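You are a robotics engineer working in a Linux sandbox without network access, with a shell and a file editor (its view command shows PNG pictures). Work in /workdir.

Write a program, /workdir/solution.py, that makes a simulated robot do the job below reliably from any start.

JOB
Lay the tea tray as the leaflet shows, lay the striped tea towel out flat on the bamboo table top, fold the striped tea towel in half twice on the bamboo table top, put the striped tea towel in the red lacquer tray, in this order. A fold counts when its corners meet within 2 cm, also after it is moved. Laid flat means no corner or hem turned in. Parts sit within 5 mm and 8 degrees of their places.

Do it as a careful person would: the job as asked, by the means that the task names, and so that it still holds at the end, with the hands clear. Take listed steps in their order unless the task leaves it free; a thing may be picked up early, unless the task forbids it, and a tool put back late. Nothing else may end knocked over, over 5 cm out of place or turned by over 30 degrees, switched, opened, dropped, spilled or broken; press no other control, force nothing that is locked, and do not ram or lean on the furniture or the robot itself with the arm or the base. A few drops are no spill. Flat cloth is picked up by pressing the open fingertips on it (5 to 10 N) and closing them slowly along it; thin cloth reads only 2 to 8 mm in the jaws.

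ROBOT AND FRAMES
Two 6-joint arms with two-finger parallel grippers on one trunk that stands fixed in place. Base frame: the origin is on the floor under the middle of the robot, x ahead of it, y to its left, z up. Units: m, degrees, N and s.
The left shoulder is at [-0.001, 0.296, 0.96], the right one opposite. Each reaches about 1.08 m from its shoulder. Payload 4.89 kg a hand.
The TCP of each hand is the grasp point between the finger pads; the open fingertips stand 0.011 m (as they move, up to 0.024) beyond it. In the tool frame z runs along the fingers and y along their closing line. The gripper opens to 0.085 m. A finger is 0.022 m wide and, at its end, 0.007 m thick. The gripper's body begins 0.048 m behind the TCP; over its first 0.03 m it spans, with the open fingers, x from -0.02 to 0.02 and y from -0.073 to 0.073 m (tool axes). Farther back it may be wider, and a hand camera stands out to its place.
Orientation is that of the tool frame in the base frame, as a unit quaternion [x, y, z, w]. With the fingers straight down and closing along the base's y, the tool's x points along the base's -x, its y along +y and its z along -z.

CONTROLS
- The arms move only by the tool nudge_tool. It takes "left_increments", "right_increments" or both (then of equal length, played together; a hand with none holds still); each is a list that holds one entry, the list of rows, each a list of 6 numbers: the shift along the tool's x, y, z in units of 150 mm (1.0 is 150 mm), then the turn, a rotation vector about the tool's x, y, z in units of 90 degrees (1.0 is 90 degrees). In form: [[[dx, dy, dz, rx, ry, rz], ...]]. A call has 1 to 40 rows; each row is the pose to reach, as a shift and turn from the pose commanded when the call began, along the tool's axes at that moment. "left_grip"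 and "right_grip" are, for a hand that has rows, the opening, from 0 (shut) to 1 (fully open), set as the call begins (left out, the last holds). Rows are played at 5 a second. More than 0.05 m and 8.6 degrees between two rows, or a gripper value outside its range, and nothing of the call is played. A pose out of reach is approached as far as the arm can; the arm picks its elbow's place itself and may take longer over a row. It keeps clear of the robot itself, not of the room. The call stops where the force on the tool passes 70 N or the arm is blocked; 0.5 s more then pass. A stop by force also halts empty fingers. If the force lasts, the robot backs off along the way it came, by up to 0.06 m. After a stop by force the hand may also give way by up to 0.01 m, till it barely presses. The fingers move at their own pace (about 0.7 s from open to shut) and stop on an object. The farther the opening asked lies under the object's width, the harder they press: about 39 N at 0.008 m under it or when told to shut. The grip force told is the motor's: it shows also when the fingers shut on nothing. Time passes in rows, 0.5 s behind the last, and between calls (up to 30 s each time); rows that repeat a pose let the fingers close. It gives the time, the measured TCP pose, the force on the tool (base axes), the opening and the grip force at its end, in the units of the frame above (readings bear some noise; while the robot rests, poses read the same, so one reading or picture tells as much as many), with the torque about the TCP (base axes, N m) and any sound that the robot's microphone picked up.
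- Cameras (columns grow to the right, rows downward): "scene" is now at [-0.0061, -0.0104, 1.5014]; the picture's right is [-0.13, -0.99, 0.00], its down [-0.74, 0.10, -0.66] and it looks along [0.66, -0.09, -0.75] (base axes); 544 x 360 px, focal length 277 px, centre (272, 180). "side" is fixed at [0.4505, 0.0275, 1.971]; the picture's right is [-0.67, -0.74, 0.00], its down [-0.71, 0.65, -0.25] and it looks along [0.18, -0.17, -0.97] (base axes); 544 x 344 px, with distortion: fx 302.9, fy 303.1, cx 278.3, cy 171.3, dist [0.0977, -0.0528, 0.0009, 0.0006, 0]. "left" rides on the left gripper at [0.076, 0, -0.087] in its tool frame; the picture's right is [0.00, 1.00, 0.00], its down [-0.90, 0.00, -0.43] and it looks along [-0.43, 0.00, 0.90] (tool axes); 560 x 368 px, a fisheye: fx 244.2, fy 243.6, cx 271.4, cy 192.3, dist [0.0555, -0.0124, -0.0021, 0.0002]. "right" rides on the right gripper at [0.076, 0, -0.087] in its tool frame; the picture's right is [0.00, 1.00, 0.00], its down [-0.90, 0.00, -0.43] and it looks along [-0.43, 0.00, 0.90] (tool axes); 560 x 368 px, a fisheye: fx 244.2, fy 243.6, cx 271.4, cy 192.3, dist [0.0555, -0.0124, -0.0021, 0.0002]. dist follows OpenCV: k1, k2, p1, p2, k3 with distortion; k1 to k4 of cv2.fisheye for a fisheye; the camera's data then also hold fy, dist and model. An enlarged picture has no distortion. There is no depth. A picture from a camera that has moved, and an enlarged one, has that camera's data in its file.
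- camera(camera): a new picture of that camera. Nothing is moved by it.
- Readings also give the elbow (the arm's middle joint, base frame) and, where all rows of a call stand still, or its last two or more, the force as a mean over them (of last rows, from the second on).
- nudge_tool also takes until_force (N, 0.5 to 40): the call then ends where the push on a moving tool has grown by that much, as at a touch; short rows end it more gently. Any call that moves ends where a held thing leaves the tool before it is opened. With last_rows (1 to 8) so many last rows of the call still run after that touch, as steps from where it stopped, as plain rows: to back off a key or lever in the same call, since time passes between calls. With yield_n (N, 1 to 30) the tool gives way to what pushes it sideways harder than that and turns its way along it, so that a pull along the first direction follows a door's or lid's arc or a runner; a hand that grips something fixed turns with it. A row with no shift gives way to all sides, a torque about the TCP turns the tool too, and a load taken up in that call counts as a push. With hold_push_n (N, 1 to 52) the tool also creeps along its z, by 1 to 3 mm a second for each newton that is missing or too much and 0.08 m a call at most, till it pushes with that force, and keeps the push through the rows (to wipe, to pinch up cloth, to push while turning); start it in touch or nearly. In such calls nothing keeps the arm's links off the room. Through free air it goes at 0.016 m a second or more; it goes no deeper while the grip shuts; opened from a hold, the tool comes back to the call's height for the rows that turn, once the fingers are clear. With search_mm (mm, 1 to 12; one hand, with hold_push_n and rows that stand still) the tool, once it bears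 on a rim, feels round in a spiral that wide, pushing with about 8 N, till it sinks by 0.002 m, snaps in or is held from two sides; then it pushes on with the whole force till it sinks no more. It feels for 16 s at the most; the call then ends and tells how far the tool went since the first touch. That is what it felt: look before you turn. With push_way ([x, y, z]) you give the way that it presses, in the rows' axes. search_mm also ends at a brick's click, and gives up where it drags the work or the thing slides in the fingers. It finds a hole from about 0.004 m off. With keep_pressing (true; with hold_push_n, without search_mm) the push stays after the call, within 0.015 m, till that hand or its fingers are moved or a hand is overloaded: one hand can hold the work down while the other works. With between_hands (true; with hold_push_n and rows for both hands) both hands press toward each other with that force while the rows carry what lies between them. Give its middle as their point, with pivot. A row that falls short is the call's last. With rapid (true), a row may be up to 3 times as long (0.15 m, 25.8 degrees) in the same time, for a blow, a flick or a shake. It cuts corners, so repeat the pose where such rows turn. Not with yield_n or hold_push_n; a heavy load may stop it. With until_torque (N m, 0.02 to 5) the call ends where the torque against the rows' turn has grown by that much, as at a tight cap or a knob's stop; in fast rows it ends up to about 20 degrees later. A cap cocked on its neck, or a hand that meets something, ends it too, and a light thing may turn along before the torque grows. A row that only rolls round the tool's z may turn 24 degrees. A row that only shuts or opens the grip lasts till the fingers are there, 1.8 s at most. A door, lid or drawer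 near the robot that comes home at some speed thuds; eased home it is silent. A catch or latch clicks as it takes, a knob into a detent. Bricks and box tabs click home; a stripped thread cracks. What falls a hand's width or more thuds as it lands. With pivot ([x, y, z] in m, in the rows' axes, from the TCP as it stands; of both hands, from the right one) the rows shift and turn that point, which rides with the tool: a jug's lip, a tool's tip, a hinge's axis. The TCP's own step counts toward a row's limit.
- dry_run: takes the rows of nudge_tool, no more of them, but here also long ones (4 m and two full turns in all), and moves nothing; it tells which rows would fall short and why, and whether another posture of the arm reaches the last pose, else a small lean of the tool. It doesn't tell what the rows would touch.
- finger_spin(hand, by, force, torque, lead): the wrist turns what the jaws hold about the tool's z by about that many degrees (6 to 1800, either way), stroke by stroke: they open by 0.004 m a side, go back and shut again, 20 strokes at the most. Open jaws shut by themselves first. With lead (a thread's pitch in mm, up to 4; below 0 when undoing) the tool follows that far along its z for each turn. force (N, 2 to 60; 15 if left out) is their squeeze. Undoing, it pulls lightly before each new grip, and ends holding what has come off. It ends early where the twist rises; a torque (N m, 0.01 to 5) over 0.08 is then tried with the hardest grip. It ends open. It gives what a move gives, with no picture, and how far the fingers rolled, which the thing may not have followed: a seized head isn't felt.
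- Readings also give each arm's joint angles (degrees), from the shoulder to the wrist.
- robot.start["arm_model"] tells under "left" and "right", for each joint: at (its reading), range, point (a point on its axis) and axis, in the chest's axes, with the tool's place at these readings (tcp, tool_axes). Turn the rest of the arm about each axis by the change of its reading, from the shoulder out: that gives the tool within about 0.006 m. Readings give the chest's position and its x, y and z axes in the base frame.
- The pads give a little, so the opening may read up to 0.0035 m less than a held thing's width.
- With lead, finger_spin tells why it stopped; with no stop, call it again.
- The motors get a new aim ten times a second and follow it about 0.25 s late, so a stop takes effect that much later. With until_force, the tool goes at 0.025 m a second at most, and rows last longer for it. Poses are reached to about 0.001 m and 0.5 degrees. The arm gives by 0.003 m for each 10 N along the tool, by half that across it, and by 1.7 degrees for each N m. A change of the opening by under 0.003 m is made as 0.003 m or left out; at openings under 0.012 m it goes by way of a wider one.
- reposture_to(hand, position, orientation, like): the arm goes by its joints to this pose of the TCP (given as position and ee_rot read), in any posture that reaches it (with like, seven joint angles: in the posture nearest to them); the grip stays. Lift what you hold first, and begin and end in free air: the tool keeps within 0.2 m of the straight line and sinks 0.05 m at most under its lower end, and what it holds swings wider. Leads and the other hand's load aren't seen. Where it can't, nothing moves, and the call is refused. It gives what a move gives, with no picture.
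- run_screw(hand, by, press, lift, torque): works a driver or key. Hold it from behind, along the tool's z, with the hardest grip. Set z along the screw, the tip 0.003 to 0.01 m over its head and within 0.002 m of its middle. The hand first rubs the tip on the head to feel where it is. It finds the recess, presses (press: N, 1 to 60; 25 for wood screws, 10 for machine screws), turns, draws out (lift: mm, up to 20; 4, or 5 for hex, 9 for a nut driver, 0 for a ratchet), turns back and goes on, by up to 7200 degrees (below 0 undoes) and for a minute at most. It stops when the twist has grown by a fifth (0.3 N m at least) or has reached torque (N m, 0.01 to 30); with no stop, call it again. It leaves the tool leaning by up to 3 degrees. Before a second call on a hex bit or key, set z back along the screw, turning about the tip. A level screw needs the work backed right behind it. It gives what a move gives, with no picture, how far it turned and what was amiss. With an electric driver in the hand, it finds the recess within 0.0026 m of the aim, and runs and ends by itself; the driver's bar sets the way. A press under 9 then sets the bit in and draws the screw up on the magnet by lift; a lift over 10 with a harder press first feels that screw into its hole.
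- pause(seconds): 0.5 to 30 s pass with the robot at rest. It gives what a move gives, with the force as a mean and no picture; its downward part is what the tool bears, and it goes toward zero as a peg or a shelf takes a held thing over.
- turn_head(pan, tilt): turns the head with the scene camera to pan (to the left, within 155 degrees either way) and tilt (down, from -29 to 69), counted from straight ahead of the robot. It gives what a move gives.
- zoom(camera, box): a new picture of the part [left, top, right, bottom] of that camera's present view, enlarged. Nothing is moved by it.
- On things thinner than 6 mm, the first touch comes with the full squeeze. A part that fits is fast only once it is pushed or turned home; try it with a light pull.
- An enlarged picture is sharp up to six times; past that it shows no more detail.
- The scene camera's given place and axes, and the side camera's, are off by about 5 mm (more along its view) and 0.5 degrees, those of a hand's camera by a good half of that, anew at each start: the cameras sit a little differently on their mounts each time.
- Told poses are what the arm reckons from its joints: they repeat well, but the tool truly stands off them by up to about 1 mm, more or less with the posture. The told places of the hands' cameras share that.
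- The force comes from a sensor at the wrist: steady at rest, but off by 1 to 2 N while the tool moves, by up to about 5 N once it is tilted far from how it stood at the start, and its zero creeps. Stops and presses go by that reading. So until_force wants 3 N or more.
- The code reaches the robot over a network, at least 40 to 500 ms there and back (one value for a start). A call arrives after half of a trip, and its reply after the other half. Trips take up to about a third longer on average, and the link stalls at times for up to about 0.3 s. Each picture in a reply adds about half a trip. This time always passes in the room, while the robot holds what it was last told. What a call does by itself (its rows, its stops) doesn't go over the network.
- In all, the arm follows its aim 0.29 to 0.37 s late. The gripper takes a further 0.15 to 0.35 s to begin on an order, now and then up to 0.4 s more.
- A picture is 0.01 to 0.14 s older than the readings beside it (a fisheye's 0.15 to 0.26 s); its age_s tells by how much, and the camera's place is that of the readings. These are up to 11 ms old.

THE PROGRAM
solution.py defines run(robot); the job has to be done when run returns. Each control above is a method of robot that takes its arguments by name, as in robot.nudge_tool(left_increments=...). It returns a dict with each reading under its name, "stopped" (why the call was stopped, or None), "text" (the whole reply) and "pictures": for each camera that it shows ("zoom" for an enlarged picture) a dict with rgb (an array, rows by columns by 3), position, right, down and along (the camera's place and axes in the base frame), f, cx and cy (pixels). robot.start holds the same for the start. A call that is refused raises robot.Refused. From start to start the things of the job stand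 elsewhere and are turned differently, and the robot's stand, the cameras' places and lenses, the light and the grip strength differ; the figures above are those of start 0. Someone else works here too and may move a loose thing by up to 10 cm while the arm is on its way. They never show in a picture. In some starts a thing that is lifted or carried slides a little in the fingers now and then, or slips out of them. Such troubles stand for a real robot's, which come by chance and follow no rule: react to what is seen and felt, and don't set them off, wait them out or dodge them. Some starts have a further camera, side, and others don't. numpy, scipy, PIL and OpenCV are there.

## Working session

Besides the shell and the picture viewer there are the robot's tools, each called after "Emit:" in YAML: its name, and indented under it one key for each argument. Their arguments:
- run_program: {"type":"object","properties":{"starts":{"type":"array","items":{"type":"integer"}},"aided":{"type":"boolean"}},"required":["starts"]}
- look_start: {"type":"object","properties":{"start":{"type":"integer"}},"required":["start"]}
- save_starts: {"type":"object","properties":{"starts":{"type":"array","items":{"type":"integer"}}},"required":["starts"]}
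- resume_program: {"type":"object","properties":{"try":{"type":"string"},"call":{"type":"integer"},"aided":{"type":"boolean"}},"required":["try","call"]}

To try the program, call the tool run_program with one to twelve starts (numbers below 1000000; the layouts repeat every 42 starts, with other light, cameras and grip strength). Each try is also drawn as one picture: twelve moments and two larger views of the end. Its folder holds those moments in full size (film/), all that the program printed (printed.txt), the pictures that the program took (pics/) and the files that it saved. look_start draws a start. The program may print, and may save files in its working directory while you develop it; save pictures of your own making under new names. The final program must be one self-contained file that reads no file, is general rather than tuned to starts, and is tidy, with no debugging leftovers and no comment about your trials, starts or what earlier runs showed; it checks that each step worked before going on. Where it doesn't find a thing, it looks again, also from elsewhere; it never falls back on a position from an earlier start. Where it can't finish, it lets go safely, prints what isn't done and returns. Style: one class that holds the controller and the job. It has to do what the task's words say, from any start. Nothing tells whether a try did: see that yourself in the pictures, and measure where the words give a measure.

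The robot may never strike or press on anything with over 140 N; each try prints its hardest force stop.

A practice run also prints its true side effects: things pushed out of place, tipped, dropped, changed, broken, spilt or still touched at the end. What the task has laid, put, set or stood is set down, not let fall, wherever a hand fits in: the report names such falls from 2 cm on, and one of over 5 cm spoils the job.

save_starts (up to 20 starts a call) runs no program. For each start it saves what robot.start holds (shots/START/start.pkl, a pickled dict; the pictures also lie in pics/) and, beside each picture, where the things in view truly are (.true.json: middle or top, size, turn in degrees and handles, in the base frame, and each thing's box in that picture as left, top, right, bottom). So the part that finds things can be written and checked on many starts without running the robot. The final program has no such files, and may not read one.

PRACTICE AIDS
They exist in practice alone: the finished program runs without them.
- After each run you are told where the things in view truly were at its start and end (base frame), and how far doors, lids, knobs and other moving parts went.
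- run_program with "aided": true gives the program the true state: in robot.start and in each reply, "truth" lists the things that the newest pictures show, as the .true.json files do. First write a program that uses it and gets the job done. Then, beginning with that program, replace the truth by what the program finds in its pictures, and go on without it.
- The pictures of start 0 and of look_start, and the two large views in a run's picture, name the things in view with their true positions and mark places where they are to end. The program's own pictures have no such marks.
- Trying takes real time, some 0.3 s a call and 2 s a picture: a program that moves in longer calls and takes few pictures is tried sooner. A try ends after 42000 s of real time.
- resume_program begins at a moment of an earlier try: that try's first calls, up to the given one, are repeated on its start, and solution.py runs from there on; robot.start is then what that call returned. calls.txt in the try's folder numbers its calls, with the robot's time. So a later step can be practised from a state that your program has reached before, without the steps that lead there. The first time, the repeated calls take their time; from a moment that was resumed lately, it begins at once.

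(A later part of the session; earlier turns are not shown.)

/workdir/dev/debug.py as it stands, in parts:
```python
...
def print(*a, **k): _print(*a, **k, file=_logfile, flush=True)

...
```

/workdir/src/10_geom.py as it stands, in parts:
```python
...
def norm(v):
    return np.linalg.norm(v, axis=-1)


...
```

View /workdir/view/m.jpg

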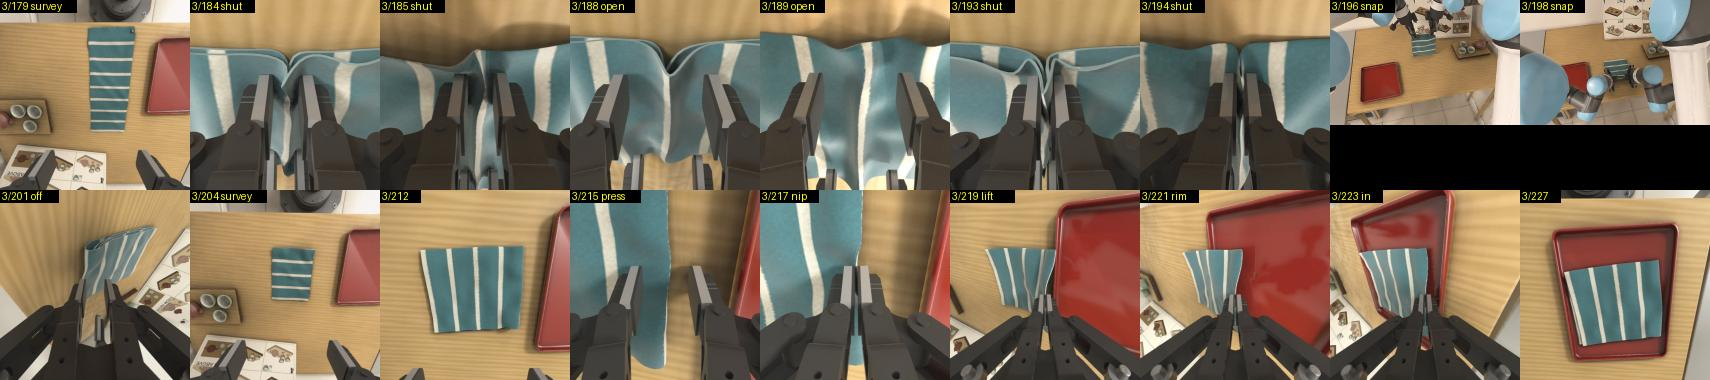

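```bash
cd /workdir
grep -E "TOWEL|anew|Error|pinch |STOP|SHORT" runs/013_start7/log.txt | cut -c1-165 | head -32; python3 - <<'E'
import glob,pickle,numpy as np
for st in (0,1,3,4,5,7,9,13,17,21):
  last=None
  for f in sorted(glob.glob(f'/workdir/runs/013_start{st}/look*.pkl')):
    p=pickle.load(open(f,'rb')); t=p['truth'].get('red lacquer tray')
    if t:
        c=np.array(t[0]['centre'][:2])
        if last is not None and np.linalg.norm(c-last)>.003: print(st,f[-7:-4],p['tag'],last,c,t[0]['yaw'],p['now']['left_position'],p['now']['right_position'])
        last=c
E
```

```text
[97|187s|389] TOWEL check0 [[314, 535, 1], [267, 429, 1], [297, 306, 1], [411, 510, 1]] 0.27 0.806 [0.0853, 0.0853]
[101|203s|509] pinch {'left': [0.8273, -0.1154, 0.7673, -90.4234, -0.1478, -19.9995], 'right': [0.7262, -0.2713, 0.7665, 71.6179, 3.1535, 9.4897]}  [0.0032, 0.0028]
[102|206s|544] SHORT left [0.6782, 0.0094, 1.0625, -90.0, 0.0, 0.0] [0.6782, 0.0078, 1.0572, -89.919, -0.1621, 0.1619] time_s: 206.1 | left_position: [0.6782, 0.0078
[103|206s|547] TOWEL carry [[258, 686, 54], [204, 456, 48], [244, 395, 299], [256, 638, 290]] 0.13 1.056 [0.0024, 0.0028]
[105|210s|588] TOWEL carry [[260, 697, 49], [216, 401, 46], [236, 353, 298], [253, 681, 284]] 0.12 1.057 [0.0024, 0.0028]
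[107|214s|633] TOWEL carry [[255, 704, 7], [233, 372, 1], [-6, 364, 32], [29, 680, 20]] 0.78 0.786 [0.0024, 0.0028]
Spreading the towel anew: the towel shows no corner.
[113|225s|685] TOWEL check0 [[255, 704, 7], [233, 371, 1], [-27, 371, -26], [25, 683, 5]] 0.84 0.768 [0.0424, 0.0853]
[117|243s|843] pinch {'left': [0.6667, 0.0877, 0.7665, -145.231, -8.2146, -5.7027], 'right': [0.4446, -0.1947, 0.7665, 33.5279, 8.3362, 5.5234]}  [0.0168, 0.0028]
[119|246s|895] TOWEL carry [[238, 722, 313], [286, 495, 136], [244, 296, 299], [259, 498, 136]] 0.25 1.061 [0.0028, 0.0028]
[121|251s|940] TOWEL carry [[236, 753, 315], [234, 477, 136], [231, 271, 291], [219, 561, 105]] 0.14 1.062 [0.0028, 0.0028]
[123|255s|976] TOWEL carry [[10, 752, 42], [162, 477, 1], [9, 274, 14], [190, 565, 1]] 0.41 0.788 [0.0028, 0.0028]
[132|272s|1110] pinch {'right': [0.5923, -0.0236, 0.7628, -40.519, 0.0, -0.0]}  [0.0112]
[133|276s|1142] SHORT right [0.535, -0.2266, 1.1347, -89.976, 0.0, 0.0] [0.5349, -0.2281, 1.1304, -89.8379, -0.3244, 0.1616] time_s: 275.6 | left_position: [0.534, -
[134|276s|1144] TOWEL carry [[112, 590, 387], [89, 568, 120], [74, 308, 72], [106, 345, 350]] 0.13 1.132 [0.0028, 0.0112]
[136|279s|1173] TOWEL carry [[113, 615, 387], [60, 586, 155], [73, 340, 72], [105, 329, 354]] 0.14 1.132 [0.0032, 0.0112]
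[138|286s|1224] TOWEL carry [[349, 613, 31], [73, 595, 12], [37, 310, 1], [334, 331, 1]] 0.79 0.775 [0.0028, 0.0112]
[143|298s|1265] TOWEL check0 [[350, 613, 11], [73, 595, 12], [37, 310, 1], [344, 337, 1]] 0.82 0.772 [0.042, 0.0853]
[147|310s|1341] pinch {'left': [0.5363, -0.012, 0.7628, -98.2885, -0.0, -0.0], 'right': [0.5079, -0.2643, 0.7628, 90.3777, -0.0, 0.0]}  [0.0088, 0.0112]
[148|314s|1386] SHORT left [0.685, -0.0092, 1.1247, -90.0, 0.0, 0.0] [0.6866, -0.0095, 1.1202, -90.0, -0.3242, 0.0] time_s: 313.7 | left_position: [0.6866, -0.0095, 
[148|314s|1386] SHORT right [0.685, -0.2473, 1.1247, 90.0, 0.0, 0.0] [0.6857, -0.2485, 1.1205, 90.0, -0.1621, 0.0] time_s: 313.7 | left_position: [0.6866, -0.0095, 1
[149|314s|1388] TOWEL carry [[234, 640, 86], [238, 597, 348], [254, 325, 343], [199, 359, 66]] 0.15 1.111 [0.0028, 0.0112]
[151|316s|1421] TOWEL carry [[270, 634, 83], [237, 609, 355], [252, 316, 347], [240, 350, 67]] 0.09 1.115 [0.0028, 0.0112]
[153|320s|1454] TOWEL carry [[410, 636, 57], [401, 607, 324], [417, 318, 321], [398, 351, 40]] 0.1 1.091 [0.0028, 0.0112]
[155|324s|1508] TOWEL carry [[363, 635, 11], [78, 596, 1], [97, 320, 1], [384, 350, 1]] 0.83 0.764 [0.0036, 0.0112]
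[162|339s|1587] TOWEL check0 [[359, 625, 10], [66, 597, 1], [77, 318, 1], [368, 341, 1]] 0.84 0.764 [0.0575, 0.0853]
[166|350s|1658] pinch {'left': [0.7611, 0.0166, 0.7628, -89.8053, 0.0, -0.0], 'right': [0.7644, -0.2352, 0.7628, 96.2729, -0.0, 0.0]}  [0.0112, 0.0108]
[168|354s|1694] TOWEL carry [[103, 601, 356], [122, 592, 80], [157, 314, 78], [105, 325, 352]] 0.15 1.122 [0.0108, 0.0108]
[170|357s|1715] TOWEL carry [[111, 609, 356], [91, 592, 82], [106, 310, 75], [107, 311, 355]] 0.07 1.125 [0.0108, 0.0108]
[172|364s|1774] TOWEL carry [[319, 609, 4], [48, 597, 12], [36, 310, 1], [322, 312, 1]] 0.87 0.767 [0.0108, 0.0108]
[179|378s|1865] TOWEL check0 [[324, 607, 5], [62, 599, 12], [49, 312, 1], [339, 315, 3]] 0.87 0.769 [0.058, 0.0853]
[183|392s|1988] pinch {'left': [0.5016, -0.133, 0.7673, 0.975, 19.9971, 0.3403], 'right': [0.7795, -0.1283, 0.7649, 0.975, 0.0, 0.0]}  [0.0024, 0.0048]
7 119 snap [0.665 0.193] [0.693 0.043] 2.0 [0.6773, 0.1008, 1.0596] [0.6791, -0.2348, 1.0588]
7 121 snap [0.693 0.043] [0.754 0.034] -5.0 [0.6775, 0.1328, 1.0619] [0.6789, -0.2682, 1.0615]
7 198 snap [0.754 0.034] [0.747 0.029] -8.0 [0.694, -0.038, 0.9533] [0.6911, -0.135, 0.9536]
```

```bash
cd /workdir && wc -l src/* && ls dev
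```

```text
   51 src/00_head.py
  127 src/10_geom.py
  143 src/20_vision.py
  200 src/25_teavision.py
  135 src/30_clothvision.py
  166 src/40_ctrl.py
  296 src/50_tea.py
  285 src/60_cloth.py
 1403 total
arm.py
base.py
blob.py
cl0.py
debug.py
e1.py
e10.py
e11.py
e12.py
e13.py
e14.py
e15.py
e16.py
e2.py
e3.py
e4.py
e5.py
e6.py
e7.py
e8.py
e9.py
ed.py
hooks.py
last.sh
lk.py
lk2.py
mk.sh
montage.py
old_cloth_012.py
st2.txt
sum.py
sv.py
sv2.py
t1.py
t10.py
t11.py
t12.py
t13.py
t14.py
t15.py
t16.py
t17.py
t18.py
t19.py
t2.py
t20.py
t21.py
t22.py
t23.py
t24.py
t3.py
t4.py
t5.py
t6.py
t7.py
t8.py
t9.py
util.py
```

```bash
cd /workdir && cat src/00_head.py src/10_geom.py src/20_vision.py
```

```text
"""Lay the tea tray, then spread the tea towel, fold it twice and put it in the red tray."""
import cv2
import numpy as np
from scipy import ndimage, optimize
from scipy.spatial.transform import Rotation

X, Y, Z = np.eye(3)
HANDS = ("left", "right")
OTHER = {"left": "right", "right": "left"}
SIDE = {"left": 1, "right": -1}
OPEN = 0.085
JOINT_MARGIN = np.array([3, 3, 18, 3, 3, 3])
TABLE = 0.74
LINK_RADII = np.array([0.07, 0.063, 0.055, 0.05])
WALL_MARGIN = 0.012

# The tea set. The tray's axes: x along its length toward the cups, y to the left of that.
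TRAY_HALF, TRAY_TOP, RECESS_FLOOR = np.array([0.1125, 0.07]), 0.023, 0.018
RECESSES = np.array([(-0.0565, 0.0), (0.0495, -0.026), (0.018, 0.0335), (0.0805, 0.0335)])
RECESS_RADII = (0.0268, 0.0165, 0.0165, 0.0165)
# ring: radius and height of the edge that a part is measured by; grip: width and height of the place
# where it is held; low: how far down on it the fingers come; play: the room it has in its seat.
PARTS = {
    "teapot": {"radius": 0.033, "height": 0.055, "ring": (0.0204, 0.055), "grip": (0.066, 0.030),
               "low": 0.013, "play": 0.004},
    "lid": {"radius": 0.0245, "height": 0.028, "ring": (0.0248, 0.007), "grip": (0.0146, 0.025),
            "low": 0.015, "play": 0.002},
    "cup": {"radius": 0.025, "height": 0.033, "ring": (0.0252, 0.033), "grip": (0.049, 0.032),
            "low": 0.013, "play": 0.003},
}
# Spout and handle as chains of balls: distance from the pot's axis, height, radius.
SPOUT = np.array([(32, 24, 6.5), (47, 30, 5.2), (56, 50, 3.5)]) / 1000
HANDLE = np.array([(-30, 41, 3.7), (-46, 44, 3.7), (-54, 39, 3.7), (-55, 28, 3.7),
                   (-50, 21, 3.7), (-33, 18, 3.7)]) / 1000
LID_SEAT = 0.048
# The leaflet's order: each part with its recess and its height over the table.
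PLACES = (("teapot", 0, RECESS_FLOOR), ("lid", 0, RECESS_FLOOR + LID_SEAT),
          ("cup", 1, RECESS_FLOOR), ("cup", 2, RECESS_FLOOR), ("cup", 3, RECESS_FLOOR))
MAP_STEP = 0.0025
TRAVEL = TABLE + 0.15
GRIP_PLAY = 0.015
HOVER = 0.018
LEFT_REST = np.array([0.5, 0.25, 1.05, 0, 0, 0])

# The towel: length and width, the opening that pinches it and how far inside a corner that is done.
TOWEL = np.array([0.355, 0.298])
PINCH, INSET = 0.042, 0.028
VIEW_STEP = 0.0015
RED_TRAY, RED_FLOOR, RED_RIM = np.array([0.245, 0.215]), 0.004, 0.018
# Yaw and tilt of two hands that work close beside each other.
ABREAST = {"left": (-90, 20), "right": (90, 10)}


def vec(*parts):
    return np.hstack(parts).astype(float)


def norm(v):
    return np.linalg.norm(v, axis=-1)


def unit(v):
    return np.asarray(v, float) / max(norm(v), 1e-9)


def heading(v):
    return np.degrees(np.arctan2(v[1], v[0]))


def towards(degrees):
    return np.stack([np.cos(np.radians(degrees)), np.sin(np.radians(degrees))], -1)


def wrap(degrees, period=360.0):
    return (degrees + period / 2) % period - period / 2


def rot(axis, degrees):
    return cv2.Rodrigues(unit(axis) * np.radians(degrees))[0]


def rotvec(R):
    return Rotation.from_matrix(R).as_rotvec()


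def pose(position, yaw=0.0, lean=(0.0, 0.0)):
    """A hand's pose: TCP, turn about the vertical, and the level way (degrees) the fingertips swing."""
    return vec(position, yaw, lean)


def axes(p):
    """The tool's axes at a pose."""
    swing = cv2.Rodrigues(np.radians([p[5], -p[4], 0.0]))[0]
    return swing @ rot(Z, p[3]) @ np.diag([-1.0, 1.0, -1.0])


def pose_of(position, R):
    lean = unit(R[:2, 2]) * np.degrees(np.arccos(np.clip(-R[2, 2], -1, 1)))
    turn = axes(pose(position, 0.0, lean)).T @ R
    return pose(position, -heading(turn[:2, 0]), lean)


def arm_chain(model, chest):
    """The moving joints of an arm, in the base frame."""
    keep = [i for i, a in enumerate(model["axis"]) if norm(a) > 0.5]
    return {"keep": keep, "at": np.array(model["at"])[keep], "range": np.array(model["range"])[keep],
            "point": np.array(model["point"])[keep] + chest, "axis": [unit(model["axis"][i]) for i in keep],
            "tcp": np.array(model["tcp"]) + chest, "axes": np.array(model["tool_axes"]).T}


def forward(arm, joints):
    """TCP, tool axes, joint points and joint axes of an arm."""
    R, t, points, ways = np.eye(3), np.zeros(3), [], []
    for p, a, angle in zip(arm["point"], arm["axis"], np.radians(joints - arm["at"])):
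        points.append(R @ p + t)
        ways.append(R @ a)
        turn = cv2.Rodrigues(a * angle)[0]
        t, R = t + R @ (p - turn @ p), R @ turn
    return R @ arm["tcp"] + t, R @ arm["axes"], np.array(points), np.array(ways)


def inverse(arm, p, joints):
    """Joint angles for a pose, well inside their ranges and near the given ones, or None."""
    R, low, high = axes(p), arm["range"][:, 0] + JOINT_MARGIN, arm["range"][:, 1] - 3
    for _ in range(30):
        tcp, now, points, ways = forward(arm, joints)
        error = vec(p[:3] - tcp, 0.3 * cv2.Rodrigues(R @ now.T)[0].ravel())
        if norm(error) < 5e-4:
            return joints
        J = np.vstack([np.cross(ways, tcp - points).T, 0.3 * ways.T])
        step = np.degrees(np.linalg.solve(J.T @ J + 1e-4 * np.eye(6), J.T @ error))
        joints = np.clip(joints + step * min(1, 30 / np.abs(step).max()), low, high)
    return None


def fingertip(opening):
    """How far the fingertips stand beyond the TCP."""
    return np.sqrt(0.055 ** 2 - (opening / 2 - 0.006) ** 2) - 0.030


def tip_pose(spot, yaw, lean, opening):
    """The pose at which the fingertips have their lowest edge at a spot."""
    p = pose(spot, yaw, lean)
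    R = axes(p)
    p[:3] += np.abs(R[2, :2]) @ (0.011, opening / 2 + 0.007) * Z - fingertip(opening) * R[:, 2]
    return p


def laying_track(end, way, length, drag):
    """Fingertip places that lay hanging cloth out behind them, so that its hem trails from the first touch."""
    share = np.array([0, 0.1, 0.25, 0.45, 0.65, 0.85, 1])
    height = np.array([1.02, 0.95, 0.83, 0.62, 0.36, 0.1, 0]) * length
    return end + np.outer((share - 1) * (length + drag), way) + np.outer(height, Z)


def finger_sections(opening):
    """Cross-sections (z, half width, inner y, outer y) of a finger, from its tip back."""
    tip, y = fingertip(opening), opening / 2
    return [(tip, 0.011, y, y + 0.007), (tip - 0.037, 0.0135, y, y + 0.017),
            (tip - 0.05, 0.018, y, y + 0.03), (-0.078, 0.02, 0.035, 0.073)]


def hand_hull(opening):
    """Points on the outside of the gripper and its camera, in the tool's axes."""
    sections = np.array(finger_sections(opening))
    sections = np.vstack([np.linspace(a, b, 4) for a, b in zip(sections, sections[1:])])
    fingers = [(a * x, side * y, z) for z, x, *ys in sections for y in ys for a in (-1, 0, 1) for side in (-1, 1)]
    body = [(*0.04 * towards(a), z) for a in range(0, 360, 45) for z in (-0.08, -0.12)]
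    camera = [(0.076 + x, y, -0.095 + z) for x in (-0.02, 0.03) for y in (-0.025, 0, 0.025) for z in (-0.025, 0.02)]
    return np.array(fingers + body + camera)


def arm_balls(arm, joints):
    """The forearm and the wrist as balls: rows of x, y, z and radius."""
    tcp, R, points, _ = forward(arm, joints)
    chain = [*points[2:5], tcp - 0.242 * R[:, 2], tcp - 0.12 * R[:, 2]]
    balls = np.vstack([np.linspace(a + 0.02 * unit(a - b), b, 10) for a, b in zip(chain, chain[1:])])
    return np.c_[balls, np.full(len(balls), 0.05)]


def project(pic, points):
    """Pixels at which a picture shows points of the base frame."""
    d = np.asarray(points, float) - pic["position"]
    x, y, z = d @ pic["right"], d @ pic["down"], d @ pic["along"]
    if pic.get("model") == "fisheye":
        r = np.maximum(np.hypot(x, y), 1e-9)
        t = np.minimum(np.arctan2(r, z), 1.5)
        scale = t * (1 + sum(k * t ** (2 * i + 2) for i, k in enumerate(pic["dist"]))) / r
    else:
        scale = 1 / np.maximum(z, 1e-3)
    return np.stack([pic["cx"] + pic["f"] * x * scale,
                     pic["cy"] + pic.get("fy", pic["f"]) * y * scale], -1) - 0.5


def finger_blocks(opening):
    """The fingers and the palm as convex blocks of points, in the tool's axes."""
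    sections = finger_sections(opening)
    blocks = [[(a * (x + 0.001), side * y, z + 0.002) for z, x, y0, y1 in pair
               for a in (-1, 1) for y in (y0 - 0.003, y1 + 0.004)]
              for side in (-1, 1) for pair in zip(sections, sections[1:])]
    blocks.append([(x, y, z) for x in (-0.032, 0.034) for y in (-0.04, 0.04) for z in (-0.056, -0.08)])
    return np.array(blocks)


def unhidden(pic, blocks):
    """Mask of the pixels that show the room and not one of the convex blocks."""
    mask = np.ones(pic["rgb"].shape[:2], np.uint8)
    if pic.get("model") == "fisheye":
        mask = cv2.circle(mask * 0, (int(pic["cx"]), int(pic["cy"])), int(1.08 * pic["f"]), 1, -1)
    for block in blocks:
        pixels = np.clip(project(pic, block), -1e4, 1e4)
        cv2.fillConvexPoly(mask, cv2.convexHull(pixels.astype(np.int32)), 0)
    return mask


def wood_colour(rgb, mask):
    """The bamboo's colour in a picture: the reference for all other colours in it."""
    c = rgb[::3, ::3][mask[::3, ::3] > 0].astype(np.float32) + 1
    r, g, b = c.T
    wood = (r > 70) & (g / r > 0.6) & (g / r < 0.95) & (b / g < 0.8)
    return np.median(c[wood] if wood.sum() > 50 else c, axis=0)


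def sample(pic, points):
    """Colours (as multiples of the bamboo's) at a 2-D array of points, and which of them are in view."""
    uv = np.clip(project(pic, points), -1e4, 1e4).astype(np.float32)
    seen = cv2.remap(pic["mask"], uv, None, cv2.INTER_NEAREST) > 0
    return cv2.remap(pic["tone"], uv, None, cv2.INTER_LINEAR, borderMode=cv2.BORDER_REPLICATE), seen


def grid(centre, half, step, z):
    """A level grid of points; its first index runs along x, its second along y."""
    hx, hy = (np.round(np.broadcast_to(half, 2) / step)).astype(int)
    x, y = np.mgrid[-hx:hx + 1, -hy:hy + 1] * step
    return np.stack([x + centre[0], y + centre[1], np.full(x.shape, z)], -1)


def remounted(pic, mount):
    """The picture with its camera shifted (m) and turned (rad) in the camera's own axes."""
    C = np.stack([pic["right"], pic["down"], pic["along"]], 1)
    right, below, along = (C @ cv2.Rodrigues(mount[3:])[0]).T
    return {**pic, "position": pic["position"] + C @ mount[:3], "right": right, "down": below, "along": along}


def hues(tone):
    """How much greener than red, and how much bluer than green, a colour is than the bamboo."""
    light = np.log(tone + 0.02)
    return light[..., 1] - light[..., 0], light[..., 2] - light[..., 1]


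def clay_share(tone):
    green, blue = hues(tone)
    return np.clip((0.5 * blue - green) / 0.22, 0, 1)


def materials(tone):
    green, blue = hues(tone)
    return {"wood": (np.abs(green) < 0.09) & (blue + green < 0.22) & (blue < 0.16),
            "pale": (green > 0.09) & (green < 0.3) & (blue + green > 0.26),
            "teal": (green > 0.31) & (blue > 0.2),
            "clay": (0.5 * blue - green > 0.12) & (green < -0.04),
            "red": green < -0.2}


def disc(radius):
    n = int(np.ceil(radius))
    return (np.hypot(*np.mgrid[-n:n + 1, -n:n + 1]) <= radius).astype(np.uint8)


def grown(mask, radius):
    change = cv2.dilate if radius > 0 else cv2.erode
    return change(mask.astype(np.uint8), disc(abs(radius))) > 0


def largest(mask, weight=None):
    """The connected part of a mask with the most pixels, or the most weight."""
    labels, count = ndimage.label(mask)
    sums = np.bincount(labels[mask if weight is None else mask & weight], minlength=count + 1)
    return (labels == sums.argmax()) & mask


def round_spots(mask, points, radius, least, allowed=True):
    """Middles of the round patches of that radius in a mask, the clearest first."""
    step = points[1, 0, 0] - points[0, 0, 0]
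    kernels = [disc(r / step).astype(np.float32) for r in (0.9 * radius, radius + 0.004, radius + 0.011)]
    inner, near, far = (cv2.filter2D(mask.astype(np.float32), -1, k) for k in kernels)
    score = (inner / kernels[0].sum() - 0.8 * (far - near) / (kernels[2].sum() - kernels[1].sum())) * allowed
    spots = []
    while score.max() > least:
        spots.append(points.reshape(-1, 3)[score.argmax()])
        score[norm(points - spots[-1]) < 1.7 * radius] = 0
    return spots


def fit_ring(pic, guess, radius, shade, reach=0.012):
    """Finds a level ring across which shade(colour) rises outward: its middle and its radius, or None."""
    step = 0.0005
    points = grid(guess, radius + reach + 0.003, step, guess[2])
    tone, seen = sample(pic, points)
    slopes = np.array(np.gradient(cv2.GaussianBlur(shade(tone), (0, 0), 1.2))) * seen
    slopes /= np.hypot(*slopes) + np.percentile(np.hypot(*slopes), 90) + 1e-6
    n = int(radius / step) + 5
    way = np.mgrid[-n:n + 1, -n:n + 1] * step / radius
    band = np.exp(-((np.hypot(*way) - 1) * radius / 0.0008) ** 2)
    votes = sum(cv2.filter2D(s, -1, w * band) for s, w in zip(slopes, way))
    centre = points.reshape(-1, 3)[np.argmax(np.where(norm(points - guess) < reach, votes, -np.inf))]

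    rays, radii = towards(np.arange(0, 360, 3)), radius + np.arange(-0.003, 0.003, 0.0001)
    tone, seen = sample(pic, centre + radii[:, None] * np.c_[rays, np.zeros(len(rays))][:, None])
    rise = ndimage.gaussian_filter(shade(tone), (0.7, 3), order=(0, 1), mode=("wrap", "nearest"))
    usable = seen.all(1) & (rise.max(1) > 0.25 * np.percentile(rise.max(1), 80))
    if usable.mean() < 0.35:
        return None
    A, found = np.c_[rays, np.ones(len(rays))][usable], radii[rise.argmax(1)][usable]
    fit = vec(0, 0, np.median(found))
    for width in (0.001, 0.0006, 0.0004, 0.0003, 0.0003):
        weight = 1 / (1 + ((found - A @ fit) / width) ** 2)
        fit = np.linalg.lstsq(A * weight[:, None], found * weight, rcond=None)[0]
    if np.sum(np.abs(found - A @ fit) < 0.0005) < max(0.3 * len(rays), 0.55 * seen.all(1).sum()):
        return None
    return centre + vec(fit[:2], 0), fit[2]
```

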